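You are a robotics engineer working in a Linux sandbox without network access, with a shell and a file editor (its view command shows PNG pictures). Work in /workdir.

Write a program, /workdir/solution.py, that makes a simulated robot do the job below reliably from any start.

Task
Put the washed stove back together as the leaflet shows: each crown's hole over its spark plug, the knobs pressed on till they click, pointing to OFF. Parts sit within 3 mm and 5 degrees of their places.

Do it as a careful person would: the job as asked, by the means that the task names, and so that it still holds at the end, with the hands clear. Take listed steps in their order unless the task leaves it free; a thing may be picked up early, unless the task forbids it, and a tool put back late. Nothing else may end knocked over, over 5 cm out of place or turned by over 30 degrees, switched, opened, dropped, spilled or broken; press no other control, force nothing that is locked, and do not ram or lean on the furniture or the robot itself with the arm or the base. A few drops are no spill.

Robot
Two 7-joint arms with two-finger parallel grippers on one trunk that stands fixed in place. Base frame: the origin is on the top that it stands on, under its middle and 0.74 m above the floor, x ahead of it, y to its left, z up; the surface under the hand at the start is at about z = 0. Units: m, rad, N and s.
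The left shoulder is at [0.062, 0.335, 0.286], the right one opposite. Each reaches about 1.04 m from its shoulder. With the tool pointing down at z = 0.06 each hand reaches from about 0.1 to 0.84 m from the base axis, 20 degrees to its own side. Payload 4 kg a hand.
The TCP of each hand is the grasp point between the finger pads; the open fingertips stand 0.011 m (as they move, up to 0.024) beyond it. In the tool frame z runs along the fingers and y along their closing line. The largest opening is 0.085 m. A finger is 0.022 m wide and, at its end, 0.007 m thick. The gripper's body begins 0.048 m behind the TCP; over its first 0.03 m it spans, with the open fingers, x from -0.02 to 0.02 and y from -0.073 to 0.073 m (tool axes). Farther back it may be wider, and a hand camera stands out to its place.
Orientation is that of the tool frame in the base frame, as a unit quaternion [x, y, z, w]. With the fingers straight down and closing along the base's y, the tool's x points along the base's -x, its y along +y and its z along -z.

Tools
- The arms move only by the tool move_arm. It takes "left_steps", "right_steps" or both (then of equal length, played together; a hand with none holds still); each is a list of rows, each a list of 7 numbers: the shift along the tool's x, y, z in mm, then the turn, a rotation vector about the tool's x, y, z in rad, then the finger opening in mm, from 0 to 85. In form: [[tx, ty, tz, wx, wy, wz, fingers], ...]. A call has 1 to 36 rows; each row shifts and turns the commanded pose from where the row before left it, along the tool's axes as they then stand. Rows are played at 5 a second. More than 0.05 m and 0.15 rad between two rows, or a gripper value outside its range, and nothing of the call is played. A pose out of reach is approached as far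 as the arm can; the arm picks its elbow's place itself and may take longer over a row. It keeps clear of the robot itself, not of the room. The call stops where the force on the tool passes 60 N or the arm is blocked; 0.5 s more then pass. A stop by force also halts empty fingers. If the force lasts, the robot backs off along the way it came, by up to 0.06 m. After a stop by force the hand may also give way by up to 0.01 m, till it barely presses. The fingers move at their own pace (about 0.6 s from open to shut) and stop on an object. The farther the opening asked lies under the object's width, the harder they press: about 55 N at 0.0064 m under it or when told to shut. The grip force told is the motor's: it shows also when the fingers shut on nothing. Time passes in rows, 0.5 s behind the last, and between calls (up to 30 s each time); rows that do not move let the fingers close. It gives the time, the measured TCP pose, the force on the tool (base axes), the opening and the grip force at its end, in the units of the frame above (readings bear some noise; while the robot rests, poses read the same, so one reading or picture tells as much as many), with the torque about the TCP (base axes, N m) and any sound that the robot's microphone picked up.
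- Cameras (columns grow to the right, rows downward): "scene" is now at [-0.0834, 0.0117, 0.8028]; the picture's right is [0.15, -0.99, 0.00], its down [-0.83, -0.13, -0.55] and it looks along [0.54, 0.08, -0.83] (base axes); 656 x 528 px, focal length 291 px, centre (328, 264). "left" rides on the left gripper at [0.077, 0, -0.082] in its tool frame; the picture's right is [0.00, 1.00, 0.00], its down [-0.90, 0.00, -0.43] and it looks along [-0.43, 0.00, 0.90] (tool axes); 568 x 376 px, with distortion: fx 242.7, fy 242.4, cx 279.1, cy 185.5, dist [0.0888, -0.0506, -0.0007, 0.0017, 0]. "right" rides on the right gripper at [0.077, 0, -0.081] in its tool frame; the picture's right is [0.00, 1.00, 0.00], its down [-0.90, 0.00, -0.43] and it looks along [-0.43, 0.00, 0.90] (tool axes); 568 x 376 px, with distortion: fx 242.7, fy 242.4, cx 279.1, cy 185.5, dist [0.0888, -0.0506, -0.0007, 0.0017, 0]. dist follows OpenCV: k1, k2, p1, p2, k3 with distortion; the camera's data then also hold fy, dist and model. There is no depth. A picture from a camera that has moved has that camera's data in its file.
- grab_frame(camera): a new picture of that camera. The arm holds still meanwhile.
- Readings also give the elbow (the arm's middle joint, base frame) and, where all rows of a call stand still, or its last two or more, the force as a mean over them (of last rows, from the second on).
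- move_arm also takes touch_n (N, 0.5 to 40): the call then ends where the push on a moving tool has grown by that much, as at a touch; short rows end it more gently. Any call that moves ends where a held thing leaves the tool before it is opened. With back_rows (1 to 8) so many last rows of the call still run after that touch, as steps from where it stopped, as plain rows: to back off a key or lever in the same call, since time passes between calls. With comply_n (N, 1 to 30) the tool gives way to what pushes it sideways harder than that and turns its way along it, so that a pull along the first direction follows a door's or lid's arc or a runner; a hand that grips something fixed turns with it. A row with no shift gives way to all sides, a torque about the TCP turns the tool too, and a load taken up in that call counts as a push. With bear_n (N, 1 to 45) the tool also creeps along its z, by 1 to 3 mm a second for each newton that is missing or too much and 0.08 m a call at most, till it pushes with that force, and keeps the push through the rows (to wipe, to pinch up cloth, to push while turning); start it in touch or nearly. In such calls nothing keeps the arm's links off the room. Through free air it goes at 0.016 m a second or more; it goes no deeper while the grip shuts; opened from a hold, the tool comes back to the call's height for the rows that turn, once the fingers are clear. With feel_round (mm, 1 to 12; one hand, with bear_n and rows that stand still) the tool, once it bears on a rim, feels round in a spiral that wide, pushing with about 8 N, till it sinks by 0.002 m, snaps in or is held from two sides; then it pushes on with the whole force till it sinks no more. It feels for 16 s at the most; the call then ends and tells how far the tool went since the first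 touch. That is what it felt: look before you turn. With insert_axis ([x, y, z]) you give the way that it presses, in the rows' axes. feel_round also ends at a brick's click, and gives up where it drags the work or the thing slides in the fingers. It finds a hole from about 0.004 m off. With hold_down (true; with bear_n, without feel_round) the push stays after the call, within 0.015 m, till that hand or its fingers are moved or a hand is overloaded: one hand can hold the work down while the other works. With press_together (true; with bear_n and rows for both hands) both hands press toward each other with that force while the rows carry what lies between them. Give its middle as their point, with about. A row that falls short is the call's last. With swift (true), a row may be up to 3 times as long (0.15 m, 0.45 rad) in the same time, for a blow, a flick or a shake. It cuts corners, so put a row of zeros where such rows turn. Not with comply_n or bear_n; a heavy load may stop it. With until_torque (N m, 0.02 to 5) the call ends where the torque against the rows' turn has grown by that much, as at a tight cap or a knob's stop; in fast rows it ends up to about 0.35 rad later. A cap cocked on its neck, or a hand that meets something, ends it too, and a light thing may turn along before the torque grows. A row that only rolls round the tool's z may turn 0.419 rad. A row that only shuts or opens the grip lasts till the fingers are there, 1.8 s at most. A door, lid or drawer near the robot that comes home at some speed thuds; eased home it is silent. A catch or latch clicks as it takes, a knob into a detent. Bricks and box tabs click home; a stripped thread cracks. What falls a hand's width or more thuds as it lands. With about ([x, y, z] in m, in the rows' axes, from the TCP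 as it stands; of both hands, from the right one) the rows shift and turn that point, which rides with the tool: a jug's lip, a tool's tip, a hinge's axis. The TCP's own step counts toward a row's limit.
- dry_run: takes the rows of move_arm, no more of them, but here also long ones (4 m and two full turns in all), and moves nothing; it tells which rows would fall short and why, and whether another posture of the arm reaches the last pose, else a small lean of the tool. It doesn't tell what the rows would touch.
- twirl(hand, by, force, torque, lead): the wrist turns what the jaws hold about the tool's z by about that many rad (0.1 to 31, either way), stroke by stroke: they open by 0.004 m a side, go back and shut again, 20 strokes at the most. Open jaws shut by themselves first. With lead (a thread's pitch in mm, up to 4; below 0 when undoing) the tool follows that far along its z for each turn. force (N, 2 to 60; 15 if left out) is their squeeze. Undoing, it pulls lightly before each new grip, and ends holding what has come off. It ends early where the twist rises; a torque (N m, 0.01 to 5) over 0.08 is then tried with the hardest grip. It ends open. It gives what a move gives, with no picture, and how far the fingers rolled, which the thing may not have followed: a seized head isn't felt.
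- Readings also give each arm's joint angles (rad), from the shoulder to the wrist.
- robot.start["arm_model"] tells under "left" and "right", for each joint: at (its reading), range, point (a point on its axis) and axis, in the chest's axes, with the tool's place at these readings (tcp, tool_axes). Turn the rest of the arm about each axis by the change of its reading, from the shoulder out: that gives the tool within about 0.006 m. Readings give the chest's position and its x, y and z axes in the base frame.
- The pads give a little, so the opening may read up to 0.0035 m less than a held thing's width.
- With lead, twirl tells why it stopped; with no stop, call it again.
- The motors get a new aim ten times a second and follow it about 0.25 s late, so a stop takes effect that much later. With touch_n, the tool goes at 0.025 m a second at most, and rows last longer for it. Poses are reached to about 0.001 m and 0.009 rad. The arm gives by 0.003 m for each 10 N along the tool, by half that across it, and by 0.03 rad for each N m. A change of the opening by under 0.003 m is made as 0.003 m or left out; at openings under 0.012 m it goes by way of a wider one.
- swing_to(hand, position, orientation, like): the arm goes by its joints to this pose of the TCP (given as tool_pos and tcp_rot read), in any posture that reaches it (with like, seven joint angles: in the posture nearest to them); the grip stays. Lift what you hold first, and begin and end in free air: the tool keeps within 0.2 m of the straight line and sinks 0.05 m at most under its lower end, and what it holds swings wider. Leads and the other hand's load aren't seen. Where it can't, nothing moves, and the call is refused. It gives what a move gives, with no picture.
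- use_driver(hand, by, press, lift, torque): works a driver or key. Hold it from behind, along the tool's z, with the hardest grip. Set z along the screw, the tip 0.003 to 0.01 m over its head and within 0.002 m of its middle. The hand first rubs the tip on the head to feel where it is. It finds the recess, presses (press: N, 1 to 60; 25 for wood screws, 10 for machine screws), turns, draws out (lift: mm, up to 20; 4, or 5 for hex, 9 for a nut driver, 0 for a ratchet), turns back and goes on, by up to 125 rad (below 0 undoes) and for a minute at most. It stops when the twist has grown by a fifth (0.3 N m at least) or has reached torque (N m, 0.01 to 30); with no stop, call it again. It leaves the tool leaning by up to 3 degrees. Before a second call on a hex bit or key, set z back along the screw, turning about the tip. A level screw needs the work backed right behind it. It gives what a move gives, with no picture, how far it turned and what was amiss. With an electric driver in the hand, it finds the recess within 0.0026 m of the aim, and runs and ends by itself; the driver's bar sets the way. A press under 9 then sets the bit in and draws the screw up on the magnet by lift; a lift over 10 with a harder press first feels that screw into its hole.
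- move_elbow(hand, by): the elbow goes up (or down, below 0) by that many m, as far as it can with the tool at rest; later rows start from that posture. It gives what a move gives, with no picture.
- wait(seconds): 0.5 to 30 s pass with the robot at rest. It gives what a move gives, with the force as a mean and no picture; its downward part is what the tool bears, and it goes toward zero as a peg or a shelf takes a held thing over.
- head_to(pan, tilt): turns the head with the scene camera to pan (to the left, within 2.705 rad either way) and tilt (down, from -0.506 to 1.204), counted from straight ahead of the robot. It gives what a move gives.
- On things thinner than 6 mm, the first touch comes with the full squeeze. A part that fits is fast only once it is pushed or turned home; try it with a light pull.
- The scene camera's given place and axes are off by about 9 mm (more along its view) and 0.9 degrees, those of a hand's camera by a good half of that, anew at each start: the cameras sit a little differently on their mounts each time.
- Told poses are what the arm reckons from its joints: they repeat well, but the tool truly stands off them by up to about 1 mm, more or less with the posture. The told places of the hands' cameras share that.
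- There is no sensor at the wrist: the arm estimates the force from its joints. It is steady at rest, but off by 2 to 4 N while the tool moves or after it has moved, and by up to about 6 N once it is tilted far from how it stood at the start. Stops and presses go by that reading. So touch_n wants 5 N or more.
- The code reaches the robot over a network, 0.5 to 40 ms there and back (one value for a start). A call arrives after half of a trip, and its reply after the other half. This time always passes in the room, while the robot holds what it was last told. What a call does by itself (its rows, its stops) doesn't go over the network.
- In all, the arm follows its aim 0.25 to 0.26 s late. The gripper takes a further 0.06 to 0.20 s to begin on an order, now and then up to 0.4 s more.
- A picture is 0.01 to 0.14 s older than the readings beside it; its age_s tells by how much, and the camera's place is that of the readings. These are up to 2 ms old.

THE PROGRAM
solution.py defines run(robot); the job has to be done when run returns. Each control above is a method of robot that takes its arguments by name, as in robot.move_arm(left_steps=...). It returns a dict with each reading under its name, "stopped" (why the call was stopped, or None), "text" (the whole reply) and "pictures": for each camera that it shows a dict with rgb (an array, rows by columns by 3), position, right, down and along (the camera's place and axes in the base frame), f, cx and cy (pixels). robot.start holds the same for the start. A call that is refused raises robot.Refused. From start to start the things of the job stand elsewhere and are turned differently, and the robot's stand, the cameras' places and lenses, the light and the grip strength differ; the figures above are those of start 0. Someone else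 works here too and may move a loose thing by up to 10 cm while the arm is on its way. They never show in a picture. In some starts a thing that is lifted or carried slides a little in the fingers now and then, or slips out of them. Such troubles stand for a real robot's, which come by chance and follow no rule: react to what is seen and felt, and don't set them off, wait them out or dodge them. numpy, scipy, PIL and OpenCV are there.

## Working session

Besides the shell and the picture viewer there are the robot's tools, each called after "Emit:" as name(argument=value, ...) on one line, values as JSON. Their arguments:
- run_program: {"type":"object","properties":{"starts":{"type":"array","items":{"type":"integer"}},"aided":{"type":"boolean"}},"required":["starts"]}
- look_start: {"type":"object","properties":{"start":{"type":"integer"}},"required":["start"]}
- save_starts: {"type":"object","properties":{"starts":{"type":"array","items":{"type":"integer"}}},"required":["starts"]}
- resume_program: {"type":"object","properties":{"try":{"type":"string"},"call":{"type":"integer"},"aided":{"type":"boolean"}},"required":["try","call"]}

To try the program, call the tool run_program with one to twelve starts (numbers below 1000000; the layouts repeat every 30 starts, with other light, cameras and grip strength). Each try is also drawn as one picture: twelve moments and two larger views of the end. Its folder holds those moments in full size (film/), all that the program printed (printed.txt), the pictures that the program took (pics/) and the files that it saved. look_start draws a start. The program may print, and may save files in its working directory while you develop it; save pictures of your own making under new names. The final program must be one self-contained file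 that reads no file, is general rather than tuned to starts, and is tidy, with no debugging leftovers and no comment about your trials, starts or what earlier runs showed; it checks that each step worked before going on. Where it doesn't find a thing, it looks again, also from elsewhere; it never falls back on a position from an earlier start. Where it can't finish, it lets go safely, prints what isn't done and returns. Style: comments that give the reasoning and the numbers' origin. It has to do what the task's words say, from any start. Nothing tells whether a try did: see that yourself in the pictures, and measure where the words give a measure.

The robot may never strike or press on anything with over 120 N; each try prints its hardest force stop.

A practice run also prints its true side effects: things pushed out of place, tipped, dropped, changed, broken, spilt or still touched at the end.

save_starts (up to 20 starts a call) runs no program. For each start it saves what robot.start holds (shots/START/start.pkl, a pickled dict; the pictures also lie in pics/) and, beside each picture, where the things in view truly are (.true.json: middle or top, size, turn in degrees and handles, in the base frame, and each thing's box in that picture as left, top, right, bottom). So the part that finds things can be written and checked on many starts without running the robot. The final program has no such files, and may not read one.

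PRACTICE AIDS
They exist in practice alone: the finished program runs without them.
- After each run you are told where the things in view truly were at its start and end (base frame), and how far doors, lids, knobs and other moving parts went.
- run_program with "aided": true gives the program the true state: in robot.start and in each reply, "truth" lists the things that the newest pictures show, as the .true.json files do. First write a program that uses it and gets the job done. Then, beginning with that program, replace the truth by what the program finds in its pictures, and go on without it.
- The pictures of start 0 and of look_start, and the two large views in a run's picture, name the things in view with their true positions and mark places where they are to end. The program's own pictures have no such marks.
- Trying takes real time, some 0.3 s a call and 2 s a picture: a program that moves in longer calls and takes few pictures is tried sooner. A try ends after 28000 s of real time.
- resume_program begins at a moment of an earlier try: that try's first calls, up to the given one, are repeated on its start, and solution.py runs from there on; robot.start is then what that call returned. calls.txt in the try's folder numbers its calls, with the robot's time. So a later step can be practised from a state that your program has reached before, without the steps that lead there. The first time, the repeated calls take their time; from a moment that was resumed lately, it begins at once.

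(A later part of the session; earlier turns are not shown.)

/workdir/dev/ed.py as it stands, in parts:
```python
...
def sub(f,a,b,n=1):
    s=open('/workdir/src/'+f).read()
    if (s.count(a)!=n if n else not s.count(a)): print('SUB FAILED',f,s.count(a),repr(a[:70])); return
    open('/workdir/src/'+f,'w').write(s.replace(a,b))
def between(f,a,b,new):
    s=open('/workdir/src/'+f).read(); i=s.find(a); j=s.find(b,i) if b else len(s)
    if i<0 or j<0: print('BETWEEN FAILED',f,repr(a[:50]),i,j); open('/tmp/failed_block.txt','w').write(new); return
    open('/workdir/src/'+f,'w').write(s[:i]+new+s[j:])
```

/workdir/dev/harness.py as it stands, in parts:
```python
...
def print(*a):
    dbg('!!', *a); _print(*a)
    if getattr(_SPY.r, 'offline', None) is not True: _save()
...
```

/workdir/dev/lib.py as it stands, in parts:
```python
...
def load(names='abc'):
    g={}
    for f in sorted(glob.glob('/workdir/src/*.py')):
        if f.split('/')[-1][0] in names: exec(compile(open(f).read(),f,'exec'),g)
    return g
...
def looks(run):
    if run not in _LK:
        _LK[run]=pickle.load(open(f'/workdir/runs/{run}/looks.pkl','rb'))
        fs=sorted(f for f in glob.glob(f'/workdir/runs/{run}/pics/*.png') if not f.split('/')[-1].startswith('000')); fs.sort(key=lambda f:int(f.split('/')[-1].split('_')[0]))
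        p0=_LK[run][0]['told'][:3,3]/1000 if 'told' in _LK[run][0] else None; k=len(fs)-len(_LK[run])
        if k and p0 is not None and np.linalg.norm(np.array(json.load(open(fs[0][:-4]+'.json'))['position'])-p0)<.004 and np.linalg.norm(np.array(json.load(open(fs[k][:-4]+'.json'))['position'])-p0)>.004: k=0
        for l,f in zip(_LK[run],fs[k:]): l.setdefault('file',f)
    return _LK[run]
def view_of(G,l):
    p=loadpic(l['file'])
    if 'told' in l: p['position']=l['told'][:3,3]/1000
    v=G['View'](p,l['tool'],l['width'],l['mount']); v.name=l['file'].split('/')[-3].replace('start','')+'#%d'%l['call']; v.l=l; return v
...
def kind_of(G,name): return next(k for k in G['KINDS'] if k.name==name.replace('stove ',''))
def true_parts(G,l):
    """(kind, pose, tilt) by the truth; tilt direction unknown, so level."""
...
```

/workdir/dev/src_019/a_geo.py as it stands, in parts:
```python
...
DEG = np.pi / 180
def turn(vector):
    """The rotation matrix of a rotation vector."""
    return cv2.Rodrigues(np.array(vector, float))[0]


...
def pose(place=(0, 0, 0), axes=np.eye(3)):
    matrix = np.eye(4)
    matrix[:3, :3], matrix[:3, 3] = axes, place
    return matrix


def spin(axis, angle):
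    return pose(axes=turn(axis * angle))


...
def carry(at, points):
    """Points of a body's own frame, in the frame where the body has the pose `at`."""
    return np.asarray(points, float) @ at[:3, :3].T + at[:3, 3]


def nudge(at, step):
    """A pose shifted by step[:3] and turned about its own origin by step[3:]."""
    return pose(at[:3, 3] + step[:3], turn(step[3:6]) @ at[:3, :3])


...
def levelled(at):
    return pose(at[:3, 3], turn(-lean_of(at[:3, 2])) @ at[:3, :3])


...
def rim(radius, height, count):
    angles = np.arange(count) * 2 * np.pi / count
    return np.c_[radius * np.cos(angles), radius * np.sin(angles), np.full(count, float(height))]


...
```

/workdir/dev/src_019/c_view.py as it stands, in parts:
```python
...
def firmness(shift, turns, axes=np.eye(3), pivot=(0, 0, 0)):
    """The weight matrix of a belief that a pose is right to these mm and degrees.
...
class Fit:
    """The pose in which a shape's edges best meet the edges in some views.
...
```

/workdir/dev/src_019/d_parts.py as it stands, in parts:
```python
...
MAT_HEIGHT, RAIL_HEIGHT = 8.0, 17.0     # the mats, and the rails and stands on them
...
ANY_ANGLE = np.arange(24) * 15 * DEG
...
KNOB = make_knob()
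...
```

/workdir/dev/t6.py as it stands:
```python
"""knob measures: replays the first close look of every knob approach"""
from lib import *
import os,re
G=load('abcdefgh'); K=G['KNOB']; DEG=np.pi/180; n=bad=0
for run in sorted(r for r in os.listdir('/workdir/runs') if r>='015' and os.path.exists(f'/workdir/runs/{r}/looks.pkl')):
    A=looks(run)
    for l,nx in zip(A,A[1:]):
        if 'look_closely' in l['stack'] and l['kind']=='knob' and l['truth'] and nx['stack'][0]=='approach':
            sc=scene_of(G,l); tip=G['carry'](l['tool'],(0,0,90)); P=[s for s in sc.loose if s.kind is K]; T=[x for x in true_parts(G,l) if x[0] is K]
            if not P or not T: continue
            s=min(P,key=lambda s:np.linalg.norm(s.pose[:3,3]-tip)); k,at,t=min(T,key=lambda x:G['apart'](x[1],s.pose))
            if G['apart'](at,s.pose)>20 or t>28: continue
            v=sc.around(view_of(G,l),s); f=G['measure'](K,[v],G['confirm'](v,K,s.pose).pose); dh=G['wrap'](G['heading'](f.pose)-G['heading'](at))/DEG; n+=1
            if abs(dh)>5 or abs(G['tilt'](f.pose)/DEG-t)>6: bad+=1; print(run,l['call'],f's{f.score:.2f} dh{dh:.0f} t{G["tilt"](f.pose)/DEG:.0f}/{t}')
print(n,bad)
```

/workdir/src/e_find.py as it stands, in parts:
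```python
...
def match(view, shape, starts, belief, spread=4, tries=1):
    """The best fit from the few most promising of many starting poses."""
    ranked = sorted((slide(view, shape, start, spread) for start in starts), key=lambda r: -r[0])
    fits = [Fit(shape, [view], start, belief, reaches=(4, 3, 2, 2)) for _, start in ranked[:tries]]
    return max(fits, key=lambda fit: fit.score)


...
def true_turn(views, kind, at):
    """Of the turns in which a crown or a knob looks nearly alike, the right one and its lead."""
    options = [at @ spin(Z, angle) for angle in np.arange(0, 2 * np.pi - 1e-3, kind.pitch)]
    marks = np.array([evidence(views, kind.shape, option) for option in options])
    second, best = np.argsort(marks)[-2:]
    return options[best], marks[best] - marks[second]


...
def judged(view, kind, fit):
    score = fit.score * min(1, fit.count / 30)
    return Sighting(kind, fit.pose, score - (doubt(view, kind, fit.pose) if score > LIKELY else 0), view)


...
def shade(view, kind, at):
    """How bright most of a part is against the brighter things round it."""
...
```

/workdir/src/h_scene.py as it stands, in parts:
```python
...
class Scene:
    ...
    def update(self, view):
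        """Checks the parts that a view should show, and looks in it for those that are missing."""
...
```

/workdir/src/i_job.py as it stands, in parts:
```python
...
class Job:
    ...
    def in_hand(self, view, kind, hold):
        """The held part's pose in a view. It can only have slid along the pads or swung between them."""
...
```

View /workdir/m.png

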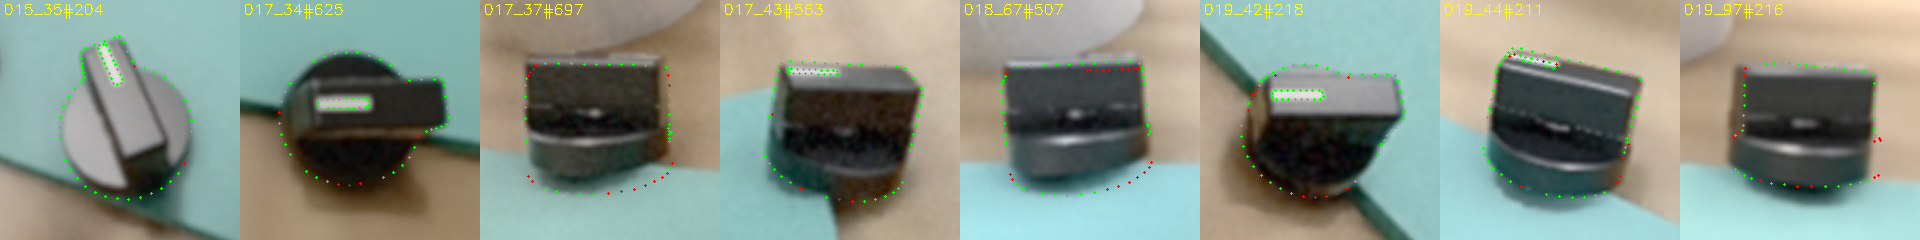

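```bash
cd /workdir/dev; cat > e1.py <<'E'
from ed import *
between('e_find.py','    if kind.is_bare or (kind is KNOB and fit.score < 0.85):','    start = true_turn(fit.views','''    if kind.is_bare:
        starts = [fit.pose @ spin(Z, kind.pitch * share) for share in (0, 0.25, 0.5, 0.75)]
        fit = max((Fit(kind.shape, fit.views, at, free, reaches=(3, 2, 2)) for at in starts),
                  key=lambda fit: fit.score)
    elif kind is KNOB and fit.score < 0.85:     # seen aslant, several attitudes look much alike
        starts = [levelled(fit.pose) @ spin(Z, angle) for angle in ANY_ANGLE]
        other = match(views[0], kind.shape, starts + tipped(kind, starts), free, spread=8, tries=8)
        fit = max(fit, Fit(kind.shape, views, other.pose, free), key=lambda fit: fit.score)
''')
between('e_find.py','def recognise(','def shade(','''def tipped(kind, starts):
    """Poses with one side on a mat's edge, which tips a part by that height over its width."""
    slant = np.arctan(MAT_HEIGHT / (1.25 * kind.radius))
    return [nudge(start, np.r_[0, 0, 0, axis * slant]) for start in starts for axis in rim(1, 0, 6)]


def recognise(view, kind, place):
    """Fits a kind at a place, whichever way it is turned, and tipped if it may be on an edge."""
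    shape = kind.rough
    angles = [0] if kind.is_bare or not kind.period else np.arange(0, kind.period, 15 * DEG)
    starts = [pose(place, turn(Z * angle)) for angle in angles]
    fit = match(view, shape, starts, firmness((10, 10, 4), (2, 2, 20)), tries=min(2, len(starts)))
    if 0.3 < fit.score < 0.85:
        starts = tipped(kind, starts[::2] if kind is KNOB else [levelled(fit.pose)])
        other = match(view, shape, starts, firmness((10, 10, 4), (8, 8, 20)), tries=3)
        if other.score > fit.score + (0.12 if kind.is_bare else 0.05):
            fit = other
    return judged(view, kind, fit)


''')
E
python3 e1.py; export OMP_NUM_THREADS=1; python3 t6.py; python3 slips.py 019 | cut -c1-200; grep -B12 'PROBE (1.0 -0.2 9.1' ../runs/019_start49/log.txt | grep -v 'LOOSE\|dry' | sed -E 's/ q \[.*//' | cut -c1-170; grep -m1 -A14 '===== large crown' ../runs/019_start49/log.txt | grep 'MEASURE\|INHAND\|PLAN' | cut -c1-170
```

```text
017_start34 625 s0.57 dh170 t35/26
017_start37 697 s0.64 dh168 t19/22
018_start64 2447 s0.67 dh103 t20/0
018_start64 2473 s0.59 dh-117 t23/25
018_start67 507 s0.84 dh23 t25/22
019_start42 218 s0.72 dh6 t27/24
019_start44 211 s0.63 dh-141 t25/24
019_start97 216 s0.82 dh173 t22/22
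144 8
019_start38 140 right rows 19 from [ 276. -280.   33.] w 60.4 at [ 370. -126.  141.] dt 3.3 ['stopped in row 14 (right hand): the held']
019_start38 191 right rows 24 from [ 470. -402.   72.] w 6.8 at [ 431. -180.  206.] dt 3.5 ['heard: thud', 'stopped in row 16 (right hand): the held']
019_start41 163 right rows 22 from [ 486. -385.   73.] w 6.7 at [ 487. -384.  177.] dt 1.5 ['stopped in row 5 (right hand): the held ']
019_start41 246 right rows 24 from [ 242. -394.   43.] w 33.9 at [ 311. -235.  133.] dt 3.4 ['heard: thud', 'stopped in row 14 (right hand): the held']
019_start44 85 left rows 24 from [301. 505.  41.] w 21.2 at [368. 420. 151.] dt 2.6 ['heard: thud', 'stopped in row 11 (left hand): the held ']
019_start44 116 left rows 17 from [512. 392.  38.] w 32.8 at [512. 391. 143.] dt 1.3 ['stopped in row 5 (left hand): the held t']
019_start45 159 right rows 22 from [ 481. -376.   75.] w 6.7 at [ 482. -357.  198.] dt 1.6 ['stopped in row 6 (right hand): the held ']
019_start51 132 right rows 20 from [ 276. -280.   33.] w 60.4 at [ 334. -219.  141.] dt 2.5 ['stopped in row 10 (right hand): the held']
019_start55 175 right rows 22 from [ 456. -426.   71.] w 6.8 at [ 456. -426.  143.] dt 1.2 ['stopped in row 4 (right hand): the held ']
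019_start55 250 right rows 26 from [ 470. -295.   43.] w 13.2 at [ 460. -261.  173.] dt 2.1 ['heard: thud', 'stopped in row 8 (right hand): the held ']
#68 move_arm l t129.7 n3  [291.4 448.3  95.3] F [1.1, -0.4, 1.2] w 40.9
#69 pic left
  MEASURE large crown 2 [285.3 444.6 9.1 h-14.4 t0.0] s0.82 n717 ERR [-0.7  0.6  1.1] dh 0.6 tilt 0.0/0 from (-0.5 -0.1 0.3 | 0.0 0.0 0.0)
#70 move_arm l t132.2 n9 {'touch_n': 10} [286.4 445.8  61.3] F [-0.7, 0.2, 0.6] w 40.9
#71 move_arm l t133.5 n2  [286.5 445.8  61.5] F [0.0, 0.0, 0.9] w 26.8
#72 move_arm l t137.1 n15  [354.3 260.  155.1] F [0.7, 1.7, -0.7] w 25.6
#73 pic left
  INHAND large crown (0.7 -0.1 5.5 | 0.3 0.8 1.6) s0.61 n318 ERR [-0.4  0.   1.9] dh -5.9 tilt 0.7/1
  STOVE (0.2 -0.2 0.0 | -0.1 0.0 0.0)
#74 move_arm l t140.7 n19 {'touch_n': 8} [353.6 260.1 135.9] F [-0.7, -1.2, -0.6] w 25.6
  PROBE (-1.1 0.6 5.9 | -0.1 0.1 0.2) h 5.94
#75 move_arm l t143.0 n15 {'touch_n': 8} [357.2 259.3 139.1] F [-0.9, 0.3, -0.4] w 25.6
  PROBE (1.0 -0.2 9.1 | 0.4 0.2 -0.3) h 9.14
  PLAN large crown 129 c0.4 left pitch 0 w26.5 roll 3->-5 goal [352.2 259.8 72.4 h-49.5 t0.1] 
  MEASURE large crown 1 [285.8 444.7 8.8 h-14.4 t0.0] s0.85 n381 ERR [-0.2  0.7  0.8] dh 0.6 tilt 0.0/0 from (-0.3 -1.3 -1.2 | 0.4 -0.2 -14.4)
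  PLAN large crown 119 c0.5 left pitch 8 w26.5 roll 4->9 goal [352.4 259.8 73.0 h-49.5 t0.1] 
  MEASURE large crown 2 [285.3 444.6 9.1 h-14.4 t0.0] s0.82 n717 ERR [-0.7  0.6  1.1] dh 0.6 tilt 0.0/0 from (-0.5 -0.1 0.3 | 0.0 0.0 0.0)
```

```bash
cd /workdir/dev; cat > e1.py <<'E'
from ed import *
sub('e_find.py','''        starts = [levelled(fit.pose) @ spin(Z, angle) for angle in ANY_ANGLE]
        other = match(views[0], kind.shape, starts + tipped(kind, starts), free, spread=8, tries=8)
''','''        turns, middle = [spin(Z, angle) for angle in ANY_ANGLE], 13 * Z
        starts = [pose(carry(fit.pose, middle)) @ at @ pose(-middle)
                  for at in turns + tipped(kind, turns)]
        other = match(views[0], kind.shape, starts, free, tries=12)
''')
E
python3 e1.py; export OMP_NUM_THREADS=1; python3 t6.py; cat > t8.py <<'E'
from lib import *
import os
G=load('abcdefghi'); DEG=np.pi/180; globals().update({k:G[k] for k in 'Fit firmness spin Z'.split()})
for run in sorted(r for r in os.listdir('/workdir/runs') if r>='015' and os.path.exists(f'/workdir/runs/{r}/looks.pkl')):
  for l in looks(run):
    if l['stack'][0]=='fit_in' and 'crown' in l['kind'] and l['truth'] and l['width']>10:
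        k=kind_of(G,l['kind']); v=view_of(G,l); T=[x for x in true_parts(G,l) if x[0] is k]
        if not T: continue
        f=G['Job'].in_hand(None,v,k,G['Hold'](l['hold'],k.grips[0].width,0,0)); dh=G['wrap'](G['heading'](f.pose)-G['heading'](T[0][1]))/DEG
        g,lead=G['true_turn']([v],k,f.pose); dh2=G['wrap'](G['heading'](g)-G['heading'](T[0][1]))/DEG
        if abs(dh)>2 or abs(dh2)>2: print(run,l['call'],k.name,f's{f.score:.2f} dh{dh:.1f} -> {dh2:.1f} lead {lead:.1f}')
E
python3 t8.py
```

```text
017_start34 625 s0.57 dh170 t35/26
017_start37 697 s0.71 dh-174 t15/22
018_start64 2447 s0.67 dh103 t20/0
018_start64 2473 s0.65 dh48 t24/25
018_start67 507 s0.72 dh2 t13/22
019_start42 218 s0.72 dh6 t27/24
019_start44 211 s0.63 dh-141 t25/24
019_start97 216 s0.82 dh173 t22/22
144 8
019_start49 73 large crown s0.61 dh-5.9 -> 0.3 lead 30.4
```

```bash
cd /workdir; wc -l src/*; ls; ls dev
```

```text
   115 src/a_geo.py
   104 src/b_shape.py
   227 src/c_view.py
   193 src/d_parts.py
   318 src/e_find.py
   199 src/f_arm.py
   191 src/g_plan.py
   188 src/h_scene.py
   543 src/i_job.py
  2078 total
__pycache__
dev
m.png
m2.png
m3.png
pics
runs
shots
solution.py
src
start0
tab.py
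tab.txt
tab2.py
ba.py
ba2.py
base.py
build.sh
c1.py
c2.py
cmd.py
cmd2.py
cmd3.py
cmd4.py
corr0.pkl
crop.py
cv.sh
e1.py
e2.py
e3.py
ed.py
ev1.py
ev2.py
f1.py
f2.py
falls.pkl
geo1.py
geo2.py
geo3.py
geo4.py
geo5.py
harness.py
lab.py
lab2.py
land.py
lg.py
lib.py
mont.py
off.py
p1.py
p2.py
pfit.py
plugs.py
replay.py
slips.py
src_010
src_013
src_014
src_016
src_018
src_019
st.py
stove0.pkl
sv.py
t1.py
t10.py
t11.py
t12.py
t13.py
t2.py
t3.py
t4.py
t5.py
t6.py
t7.py
t8.py
t9.py
tr.py
v1.py
v2.py
v3.py
v4.py
v5.py
variants.py
x1.py
x2.py
```

```bash
cd /workdir; cat src/i_job.py
```

```text
# -------------------------------------------------------------------------------------- the job

LOOK, HOVER = 75.0, 35.0    # how far back from a grasp the first close look is, and the last
HEADROOM = 15.0
ATTEMPTS = 10               # for each part
PICTURES = 450              # for the whole job: five times what it takes if nothing goes wrong
# Where a part is tried, round the place that the pictures give. A cap's recess leaves it 1.4 mm
# of play, and these lie close enough together not to pass it by.
PROBES = [np.zeros(3), *rim(1.5, 0, 6), *carry(spin(Z, 30 * DEG), rim(2.7, 0, 6))]


class Job:
    def __init__(self, robot):
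        self.robot = robot
        self.arms = [Arm(robot, "left", 1), Arm(robot, "right", -1)]
        self.arm = self.arms[0]     # the one at work; the other is at rest
        self.scene = Scene(None)
        self.stoves = {}            # the stove's pose as each arm reckons it; they differ by 2 mm
        self.sights = []            # the latest views of a search, so that the next is a new one
        self.losses = []            # (kind, point) of every search for a part that went astray
        self.dropped = set()        # the kinds that have fallen, and so may have turned over
        self.is_upset = False       # whether a mishap over the stove may have shifted what is on it

    # -- getting about

    def travel(self, target, load=None):
        """Moves to a pose: straight if the way is free, else up, over and down.

        If it would have to go very high, as along the wall, the arm draws in on the way.
        """
        arm, terrain = self.arm, self.scene.terrain(columns=False)    # a route goes round those
        points = np.vstack(hand_cloud(round(max(arm.width, arm.opening))))
        pace = {}
        if load is not None:
            points, pace = np.vstack([points, load]), dict(step=25, swing=0.1)
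        for via in ([], [arm.drawn_in(arm.tool), arm.drawn_in(target)]):
            way = [arm.tool, *arm.route([arm.tool, *via, target], 12, 0.1)]
            lacking = [HEADROOM - terrain.clearance(carry(tool, points), RAIL_HEIGHT)[-1]
                       for tool in way]
            height = max(tool[2, 3] + max(lack, 0) for tool, lack in zip(way, lacking))
            if height < 450:
                break
        if max(lacking) > 0:
            via = [raised(stop, height - stop[2, 3]) for stop in (arm.tool, *via, target)]
        arm.glide(*via, target, **pace)

    def use(self, arm):
        if arm is not self.arm:
            self.travel(self.arm.rest)
            self.arm, self.scene.stove = arm, self.stoves.get(arm, self.scene.stove)
        arm.lift_elbow()

    def is_free(self, arm, tool, terrain):
        points = carry(tool, np.vstack(hand_cloud(OPEN)))
        return arm.strain(tool) < np.inf and terrain.clearance(points, RAIL_HEIGHT)[-1] > HEADROOM

    def look_at(self, point, distance=320, slant=25, others=()):
        """A view of a point, about `slant` degrees from the vertical and from another side than
        the other views, by the arm that gets it most easily; None if neither does.

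        Down on the table, the stove or a trivet may hide the point from some sides.
        """
        options, terrain = [], self.scene.terrain()
        for arm, *angles in itertools.product(self.arms, range(-24, 13, 12), range(-24, 25, 12),
                                              range(-120, 121, 30)):
            tool = arm.aimed(point, distance, *angles)
            sight = (tool @ arm.mount)[:3, 2]
            likeness = [unit(sight[:2]) @ unit((point - view.pose[:3, 3])[:2]) for view in others]
            cost = (arm.strain(tool) + 3 * tilt(tool @ pose(axes=DOWN)) + 8 * max([0.2, *likeness])
                    + abs(np.arccos(-sight[2]) / DEG - slant) / 3 + 3 * (arm is not self.arm)
                    + np.linalg.norm(point - arm.shoulder) / 100)
            if not is_on_stove(pose(point)):
                line = np.linspace(point - 30 * sight, point - 130 * sight, 15)
                cost += 10 * (terrain.clearance(line)[-1] < 0)
            options.append((cost, arm, tool))
        for _, arm, tool in sorted(options, key=lambda option: option[0]):
            if self.is_free(arm, tool, terrain):
                self.use(arm)
                arm.opening = OPEN
                self.travel(tool)
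                return arm.look()
        return None

    # -- getting to know the stove and the cameras

    def first_sight(self):
        """The stove's rough pose: from the first pictures, or else from high over the table."""
        views = [View(self.robot.start["pictures"][arm.name], arm.tool, arm.width, np.eye(4))
                 for arm in self.arms]
        for arm in self.arms:
            arm.unwind()
        for fit in filter(None, map(find_stove, views)):
            return fit.pose
        for arm, bearing in itertools.product(self.arms, (-0.6, 0.1, -1.1)):
            arm.glide(arm.tool_at([arm.side * bearing, 400, 340, 0, 0, 0]))
            fit = find_stove(arm.look())
            arm.glide(raised(arm.rest, 90))
            if fit:
                return fit.pose
        raise Setback("the stove isn't to be seen")

    def calibrate_camera(self, arm):
        """Looks at the bare stove from several sides; the camera's mount is off by up to 15 mm."""
        self.use(arm)
        terrain, middle, sights = self.scene.terrain(), carry(self.scene.stove, (-45, 5, 0)), []
        for angles in ((0, 0, 70), (-22, 0, 35), (0, 18, 0), (0, -18, 0), (-22, 0, -35), (0, 0, -70)):
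            tool = arm.aimed(middle, 260, *angles)
            if self.is_free(arm, tool, terrain):
                self.travel(tool)
                view = arm.look()
                fit = find_stove(view)
                if fit:
                    sights.append((view, fit))
        if len(sights) < 3:
            raise Setback(f"the {arm.name} camera saw the stove too seldom")
        arm.mount_error, self.scene.stove = calibrate(sights)
        self.stoves[arm] = self.scene.stove

    def prepare(self):
        self.scene.stove = levelled(self.first_sight())
        for arm in self.arms:
            self.calibrate_camera(arm)
            for x in (60, -120):
                self.survey(carry(self.scene.stove, (x, arm.side * 380 + 15, -PLATE_HEIGHT)))

    # -- finding a part

    def survey(self, point, **how):
        view = self.look_at(point, **how)
        if view:
            self.scene.update(view)
        return view

    def circle(self, kind, point, distance):
        """The likeliest sighting of a part from up to three sides of a point, or None."""
        scene, views, best = self.scene, [], None
        others = [s.pose for s in scene.known(kind) if s.score > SURE]
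        for farther in (0, -40, 40):
            view = self.survey(point, distance=distance + farther, others=self.sights)
            if view:
                views, self.sights = [*views, view], [*self.sights[-1:], view]
            # A survey takes all parts to be upright, so what it adds here is judged anew.
            scene.loose = [s for s in scene.loose
                           if s.kind is not kind or any(apart(s.pose, at) < 15 for at in others)]
            if len(views) > 1:
                best = scene.search(kind, views, point)
                if best.score > SURE:
                    break
        return best

    def seek(self, kind, point):
        """Looks for a part that may lie any way up, and closer at what is only a little like it."""
        best = self.circle(kind, point, 280)
        if best and FAINT_LIKENESS < best.score <= SURE:
            best = self.circle(kind, carry(best.pose, kind.hull).mean(0), 220)
        if best and best.score > LIKELY:
            self.scene.note([best, *self.scene.loose])

    def locate(self, kind):
        """The loose parts of a kind, in the order to take them.

        One that went astray is sought where it last was. If none is known then, the whole table
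        is searched from there outward: first for an upright part, then for one any way up.
        """
        scene = self.scene
        if kind in scene.astray and scene.is_missing(kind):
            self.losses.append((kind, scene.astray[kind]))
            self.seek(kind, scene.astray[kind])
        points = [arm.shoulder * (1, 1, 0) + turn(Z * arm.side * bearing * DEG) @ X * 150
                  for arm in self.arms for bearing in (110, 35, -40)]
        points += [carry(scene.stove, (x, y, -PLATE_HEIGHT)) for x, y in
                   ((-230, 0), (-100, -370), (80, -370), (-20, -600), (-100, 400), (80, 400), (0, 620))]
        lost_at = [point for lost, point in self.losses if lost is kind][-3:]
        if lost_at:
            points.sort(key=lambda point: cdist([point], lost_at).min())
        for point in points:
            if not scene.known(kind):
                self.survey(point)
        for point in lost_at + points:
            if not scene.known(kind):
                self.seek(kind, point)
        if not scene.known(kind):
            raise Setback("it isn't to be seen")
        if kind in scene.overturned:
            scene.turn_over(kind)
        # What lies on the stove is in the way of the rest. Of the other knobs, the one on the
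        # left comes first, while its arm has all stems to choose from.
        return sorted(scene.known(kind), key=lambda s: (not is_on_stove(s.pose), -s.pose[1, 3]))

    # -- taking it

    def choose(self, part, arms):
        """The plans for a part, the easiest first.

        One that has fallen over or is hemmed in is first stood in the open, in any grip that
        will do. That costs about as much as an awkward plain plan.
        """
        kind, terrain = part.kind, self.scene.terrain(but=part)
        spots = self.scene.spots(part, terrain)
        found = [] if is_fallen(part.pose) else self.plain_plans(part, arms, spots, terrain)
        if not found or found[0].cost > 12:
            found += [plan._replace(cost=plan.cost + 11) for plan in plans(
                kind, takes(arms, kind, part.pose, terrain, anyhow=True),
                functools.partial(stood_up, kind, spots), terrain)]
        return sorted(found, key=lambda plan: plan.cost)

    def plain_plans(self, part, arms, spots, terrain):
        """Plans for an upright part. If its turn hasn't come, it is put aside.

        One that is hard to bring straight to its place may be put down and taken anew, in another
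        grip or by the other arm.
        """
        scene, kind = self.scene, part.kind
        ways = takes(arms, kind, part.pose, terrain)
        if kind is not scene.empty[0].kind:
            return plans(kind, ways, lambda hold: set_aside(spots), terrain)
        seats = [Goal(at, place, 0) for place in scene.empty if place.kind is kind
                 for at in alike(scene.stove @ place.at, kind.period)]
        found = plans(kind, ways, lambda hold: seats, terrain)
        if not found or (found[0].cost > 9 and not is_on_stove(part.pose)):
            stopovers = []
            for spot in spots[:2]:
                at = pose(spot, seats[0].pose[:3, :3])
                onward = plans(kind, takes(self.arms, kind, at, terrain), lambda hold: seats, terrain)
                stopovers += [Goal(turned, None, 5 + plan.cost + np.linalg.norm(offset(turned, at)[3:]))
                              for plan in onward[:1] for turned in alike(at, 0)]
            found += plans(kind, ways, lambda hold: stopovers, terrain)
        return sorted(found, key=lambda plan: plan.cost)

    def feasible(self, options):
        """The first of the plans that the arm itself finds within reach."""
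        for plan in options[:4] + options[4::max(len(options) // 12, 1)]:
            take, give = plan.start @ plan.hold.tool, plan.goal.pose @ plan.hold.tool
            top = max(take[2, 3], give[2, 3]) + 70
            if self.arm.can_reach(backed(take, HOVER), take, raised(take, top - take[2, 3]),
                                  raised(give, top - give[2, 3]), give):
                return plan
        raise Setback("no grip reaches it")

    def look_closely(self, plan):
        """A view from beside the way down to a part; with the last look, that gives its height."""
        arm, terrain, take = plan.arm, self.scene.terrain(), plan.start @ plan.hold.tool
        options = [(arm.strain(tool) + (back - LOOK) / 20 - abs(aside) / 15, tool)
                   for back, aside in itertools.product((LOOK, LOOK + 40), (-70, -35, 0, 35, 70))
                   for tool in [backed(take, back) @ pose(Y * aside)]
                   if self.is_free(arm, tool, terrain)]
        self.use(arm)
        arm.opening = OPEN if options else plan.hold.width + SPARE
        self.travel(min(options, key=lambda option: option[0])[1] if options else backed(take, LOOK))
        return arm.look()

    def approach(self, kind):
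        """Brings the hand over a part. It is looked at twice on the way, as it may have been moved."""
        scene = self.scene
        for part in self.locate(kind):
            options = self.choose(part, self.arms)
            if options:
                break
        else:
            scene.forget(part)
            scene.astray.setdefault(kind, part.pose[:3, 3])
            scene.letdowns.append(part.pose)
            raise Setback("no grip reaches it")
        scene.astray.setdefault(kind, part.pose[:3, 3])
        first, arm = self.look_closely(options[0]), self.arm
        scene.update(first)
        near = [s for s in scene.known(kind) if apart(s.pose, part.pose) < 20]
        if not near:
            scene.letdowns.append(part.pose)
            raise Setback("it isn't where it was")
        scene.forget(near[0])
        scene.astray[kind] = near[0].pose[:3, 3]
        part = near[0]._replace(pose=measure(kind, [scene.around(first, near[0])], near[0].pose).pose)
        scene.loose.append(part)
        try:
            plan = self.feasible(self.choose(part, [arm]))
            arm.opening = plan.hold.width + SPARE
            self.travel(backed(plan.start @ plan.hold.tool, HOVER))
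        finally:
            scene.forget(part)
        last = scene.around(arm.look(), part)
        fit = measure(kind, [last, scene.around(first, part)], plan.start)
        moved = offset(fit.pose, plan.start)
        if min(fit.score, confirm(last, kind, fit.pose).score) < 0.45 \
                or np.linalg.norm(moved[:3]) > 8 or np.linalg.norm(moved[3:]) > 15 * DEG:
            raise Setback("the two looks at it disagree")
        return plan._replace(start=fit.pose)

    def pick_up(self, kind, plan):
        arm, hold = self.arm, plan.hold
        take = plan.start @ hold.tool
        if arm.feel([backed(take, HOVER - 5), take], 5, 10):
            early = arm.tool[2, 3] - take[2, 3]
            if early > 4:
                raise Setback("the fingers met something on the way down")
            # The open fingers are shorter than they will be on the part.
            growth = (fingertip(hold.width) - fingertip(arm.opening)) * -take[2, 2]
            arm.glide(raised(take, early + growth + 1))
        arm.grip(0)
        if abs(arm.width - hold.width) > 3:
            arm.grip(hold.width + SPARE)
            self.scene.letdowns.append(plan.start)
            raise Setback("the fingers didn't close on it rightly")
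        self.scene.vacated.append(Sighting(kind, plan.start, 1, None))
        self.scene.overturned.discard(kind)

    # -- putting it in its place

    def bring(self, kind, plan, at):
        """Carries the held part to just over a pose."""
        self.travel(raised(at, kind.hover) @ plan.hold.tool, carry(inverse(plan.hold.tool), kind.hull))

    def in_hand(self, view, kind, hold):
        """The held part's pose in a view. It can only have slid along the pads or swung between them."""
        expected = view.tool @ inverse(hold.tool)
        pads = view.tool @ pose(Z * (fingertip(hold.width) - 5))
        belief = firmness((3, 0.7, 3), (1.5, 5, 1.5), pads[:3, :3], pads[:3, 3] - expected[:3, 3])
        best = None
        for x, z, swing in itertools.product((0, -4, 4), (0, 4), (0, -8, 8)):
            start = pads @ pose((x, 0, z), turn(Y * swing * DEG)) @ inverse(pads) @ expected
            fit = Fit(kind.shape, [view], start, belief, reaches=(6, 4, 3, 2, 2)[kind.is_bare:])
            if best is None or fit.score > best.score + 0.05:
                best = fit
            if best.score > 0.72:
                break
        return best

    def probe(self, tool):
        """How far over this pose the held part touches down."""
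        arm = self.arm
        clear = max(arm.tool[2, 3] - tool[2, 3], 0) + 4
        way = [raised(arm.tool, 4), raised(tool, clear)] if clear < 28 else [raised(tool, clear - 4)]
        arm.feel([*way, way[-1], raised(tool, -8)], 2, 8)
        return arm.tool[2, 3] - tool[2, 3]

    def feel_into_seat(self, kind, tool):
        """Lowers the held part round a pose until it goes in, and tells whether it did.

        Caps and ring sink by less than the pictures tell heights to. They are first set on the
        rim beside their seat, and have to come lower than that.
        """
        aside, highest = 4.5 * unit(tool[:3, 0] * (1, 1, 0)), max(kind.ledge / 2, 3.5)
        shifts, heights = [aside] * kind.is_flat + PROBES, []
        may_be_overturned = kind.is_flat and kind in self.dropped
        if may_be_overturned:   # a first touch can level it in the fingers, which feels like sinking
            self.probe(pose(-aside) @ tool)
        for shift in shifts:
            heights.append(self.probe(pose(shift) @ tool))
            if heights[-1] < kind.ledge / 2 and not kind.is_flat:
                return True
            if np.ptp(heights) > 0.7 * kind.ledge and min(heights) < highest:
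                break
        has_sunk = np.ptp(heights) > kind.ledge / 2
        if may_be_overturned and not has_sunk:
            self.scene.overturned.add(kind)
            raise Setback("it has no recess underneath, so it must be upside down")
        best = int(np.argmin(heights) if has_sunk else kind.is_flat)
        if best != len(heights) - 1:
            heights.append(self.probe(pose(shifts[best]) @ tool))
        return heights[-1] < highest

    def press_home(self):
        """Pushes a knob on till it clicks; that takes up to 45 N."""
        for force in (30, 45, 45):
            if not self.arm.clicked:
                self.arm.press(force)
        return self.arm.clicked

    def fit_in(self, kind, plan):
        """Brings the held part to its place and seats it, by what a picture shows of both."""
        arm, scene = self.arm, self.scene
        on_stove = inverse(scene.stove) @ plan.goal.pose
        self.bring(kind, plan, plan.goal.pose)
        for _ in range(4):
            view = arm.look()
            if arm.width < plan.hold.width / 2:
                raise Setback("it slipped out of the fingers")
            held = self.in_hand(view, kind, plan.hold)
            stove = scene.see_stove(view, (kind.shape.solids, held.pose))
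            seat = stove @ on_stove @ inverse(held.pose) @ view.tool
            above = raised(seat, kind.hover)
            if held.score < 0.45:
                break
            if np.linalg.norm(offset(above, arm.tool) / MISSED) < 1:
                arm.clicked = False
                if self.feel_into_seat(kind, seat) and (kind is not KNOB or self.press_home()):
                    return
                arm.glide(raised(arm.tool, above[2, 3] - arm.tool[2, 3]), step=10)
            arm.glide(above, step=10)
        raise Setback("it doesn't go into its place")

    def put_down(self, kind, plan, at):
        """Lowers the held part at a pose till it touches; at a slant, no farther than planned."""
        self.bring(kind, plan, at)
        self.arm.feel([raised(at, 0 if is_fallen(at) else -25) @ plan.hold.tool], 3, 8)

    def let_go(self, kind, plan):
        """A part that is let go at a slant tips toward the hand; rising would throw it back."""
        arm = self.arm
        arm.grip(plan.hold.width + SPARE)
        if is_fallen(plan.goal.pose):
            arm.glide(drawn_out(kind, arm.tool), step=10)
        else:
            arm.glide(raised(backed(arm.tool, 20), 30), step=20)

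    # -- checking

    def note_near(self, kind, view, at):
        """Notes a loose part if a view shows it at about this pose; else it counts as astray."""
        scene = self.scene
        part = confirm(scene.around(view, Sighting(kind, at, 0, view)), kind, at)
        if part.score > SURE and not is_fallen(at):
            scene.note([part, *scene.loose])
            scene.astray.pop(kind, None)
        else:
            scene.astray[kind] = at[:3, 3]

    def check(self, place, view):
        """Whether a part sits in its place; one that doesn't is counted among the loose ones.

        One view has to show it well within the 3 mm and 5 degrees that are asked. If it doesn't,
        views from two other sides are added, which measure better.
        """
        scene, kind, at, views = self.scene, place.kind, self.scene.stove @ place.at, []
        in_front = [(other.kind.shape.solids, scene.stove @ other.at) for other in scene.over(place)]
        in_front += map(body, scene.loose)
        for share, least in ((0.75, 0.45), (0.8, 0.4), (0.95, 0.2 if scene.over(place) else 0.3)):
            view = self.look_at(at[:3, 3], 210, 25, views) or view if views else view
            views.append(scene.aligned(view, *in_front).without(*in_front))
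            fit = measure_seated(kind, views, at)
            error = offset(fit.pose, at)
            error[5] = wrap(error[5], kind.period or 1e-9)
            sizes = np.hypot(*error[:2]) / 3, abs(error[2]) / 4.5, np.linalg.norm(error[3:]) / DEG / 5
            if fit.score > least and max(sizes) < share:
                return True
        if fit.count < 40:      # too little of it shows to doubt it
            return True
        for other in scene.over(place):
            scene.filled.remove(other)
            scene.loose.append(Sighting(other.kind, scene.stove @ other.at, 1, view))
        scene.filled.remove(place)
        self.note_near(kind, view, fit.pose)
        return False

    def audit(self):
        """Looks over all that is fitted, from the top down; a crown under its cap doesn't show."""
        scene = self.scene
        for burner in BURNERS.values():
            middle = carry(scene.stove, (-35, burner.y, 20))
            covers = [s for s in scene.loose if s.kind.is_flat and apart(s.pose, pose(middle)) < 70]
            places = [place for place in scene.filled[::-1] if place.at[1, 3] == burner.y
                      and not (place.kind.is_bare and (scene.over(place) or covers))]
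            view = places and self.look_at(middle, 220, 10)
            for place in places:
                if view and not self.check(place, view):
                    print(f"{place.kind.name}: it has been shifted")
        self.is_upset = False

    # -- the whole

    def move(self, kind):
        """Takes a part one step on: into its place, or to where it can be taken anew."""
        scene, plan = self.scene, self.approach(kind)
        self.pick_up(kind, plan)
        try:
            if plan.goal.place:
                self.fit_in(kind, plan)
            else:
                self.put_down(kind, plan, plan.goal.pose)
        except Setback:
            self.give_up_hold(kind, plan)
            raise
        scene.astray[kind] = plan.goal.pose[:3, 3]
        self.let_go(kind, plan)
        if plan.goal.place:
            scene.filled.append(plan.goal.place)
            del scene.astray[kind]
            if not self.check(plan.goal.place, self.arm.look()):
                raise Setback("it doesn't sit rightly")
        else:
            self.note_near(kind, self.arm.look(), plan.goal.pose)

    def give_up_hold(self, kind, plan):
        """After a setback with a part in hand: puts it down in the open, if it is still there."""
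        arm, scene, terrain = self.arm, self.scene, self.scene.terrain()
        self.is_upset |= apart(arm.tool, scene.stove) < 280
        with contextlib.suppress(Setback):
            arm.grip(0)
            if arm.width > plan.hold.width / 2:
                spots = scene.spots(scene.vacated[-1], terrain)
                options = plans(kind, [plan], lambda hold: set_aside(spots), terrain)
                self.put_down(kind, plan, options[0].goal.pose if options else plan.start)
            else:
                self.dropped.add(kind)
        under = (arm.tool @ inverse(plan.hold.tool))[:3, 3] * (1, 1, 0)
        scene.astray[kind] = under + Z * max(-terrain.clearance(under[None])[0], 0)
        arm.grip(plan.hold.width + SPARE)

    def withdraw(self):
        """Gets the empty hand clear of the work after a setback."""
        arm = self.arm
        with contextlib.suppress(Setback):
            if arm.tool[2, 3] < 180:
                arm.glide(raised(backed(arm.tool, 20), 40), step=20)
        if arm.is_jammed:
            arm.unwind()

    def assemble(self):
        scene, tries = self.scene, Counter()
        while (scene.empty and tries[scene.empty[0]] < ATTEMPTS
               and sum(arm.pictures for arm in self.arms) < PICTURES):
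            tries[scene.empty[0]] += 1
            kind = scene.next_kind()
            try:
                if self.is_upset:
                    for missing in list(scene.astray):
                        self.locate(missing)
                    self.audit()
                    kind = scene.next_kind()
                self.move(kind)
                if not scene.empty:
                    self.audit()
            except Setback as setback:
                print(f"{kind.name}: {setback}")
                self.withdraw()

    def run(self):
        try:
            self.prepare()
            self.assemble()
            self.travel(self.arm.rest)
        except Setback as setback:
            print(f"stopped: {setback}")
            with contextlib.suppress(Setback):
                self.withdraw()
        if self.scene.empty:
            print("not in place:", ", ".join(place.kind.name for place in self.scene.empty))
        else:
            print("the stove is put together")


def run(robot):
    Job(robot).run()
```

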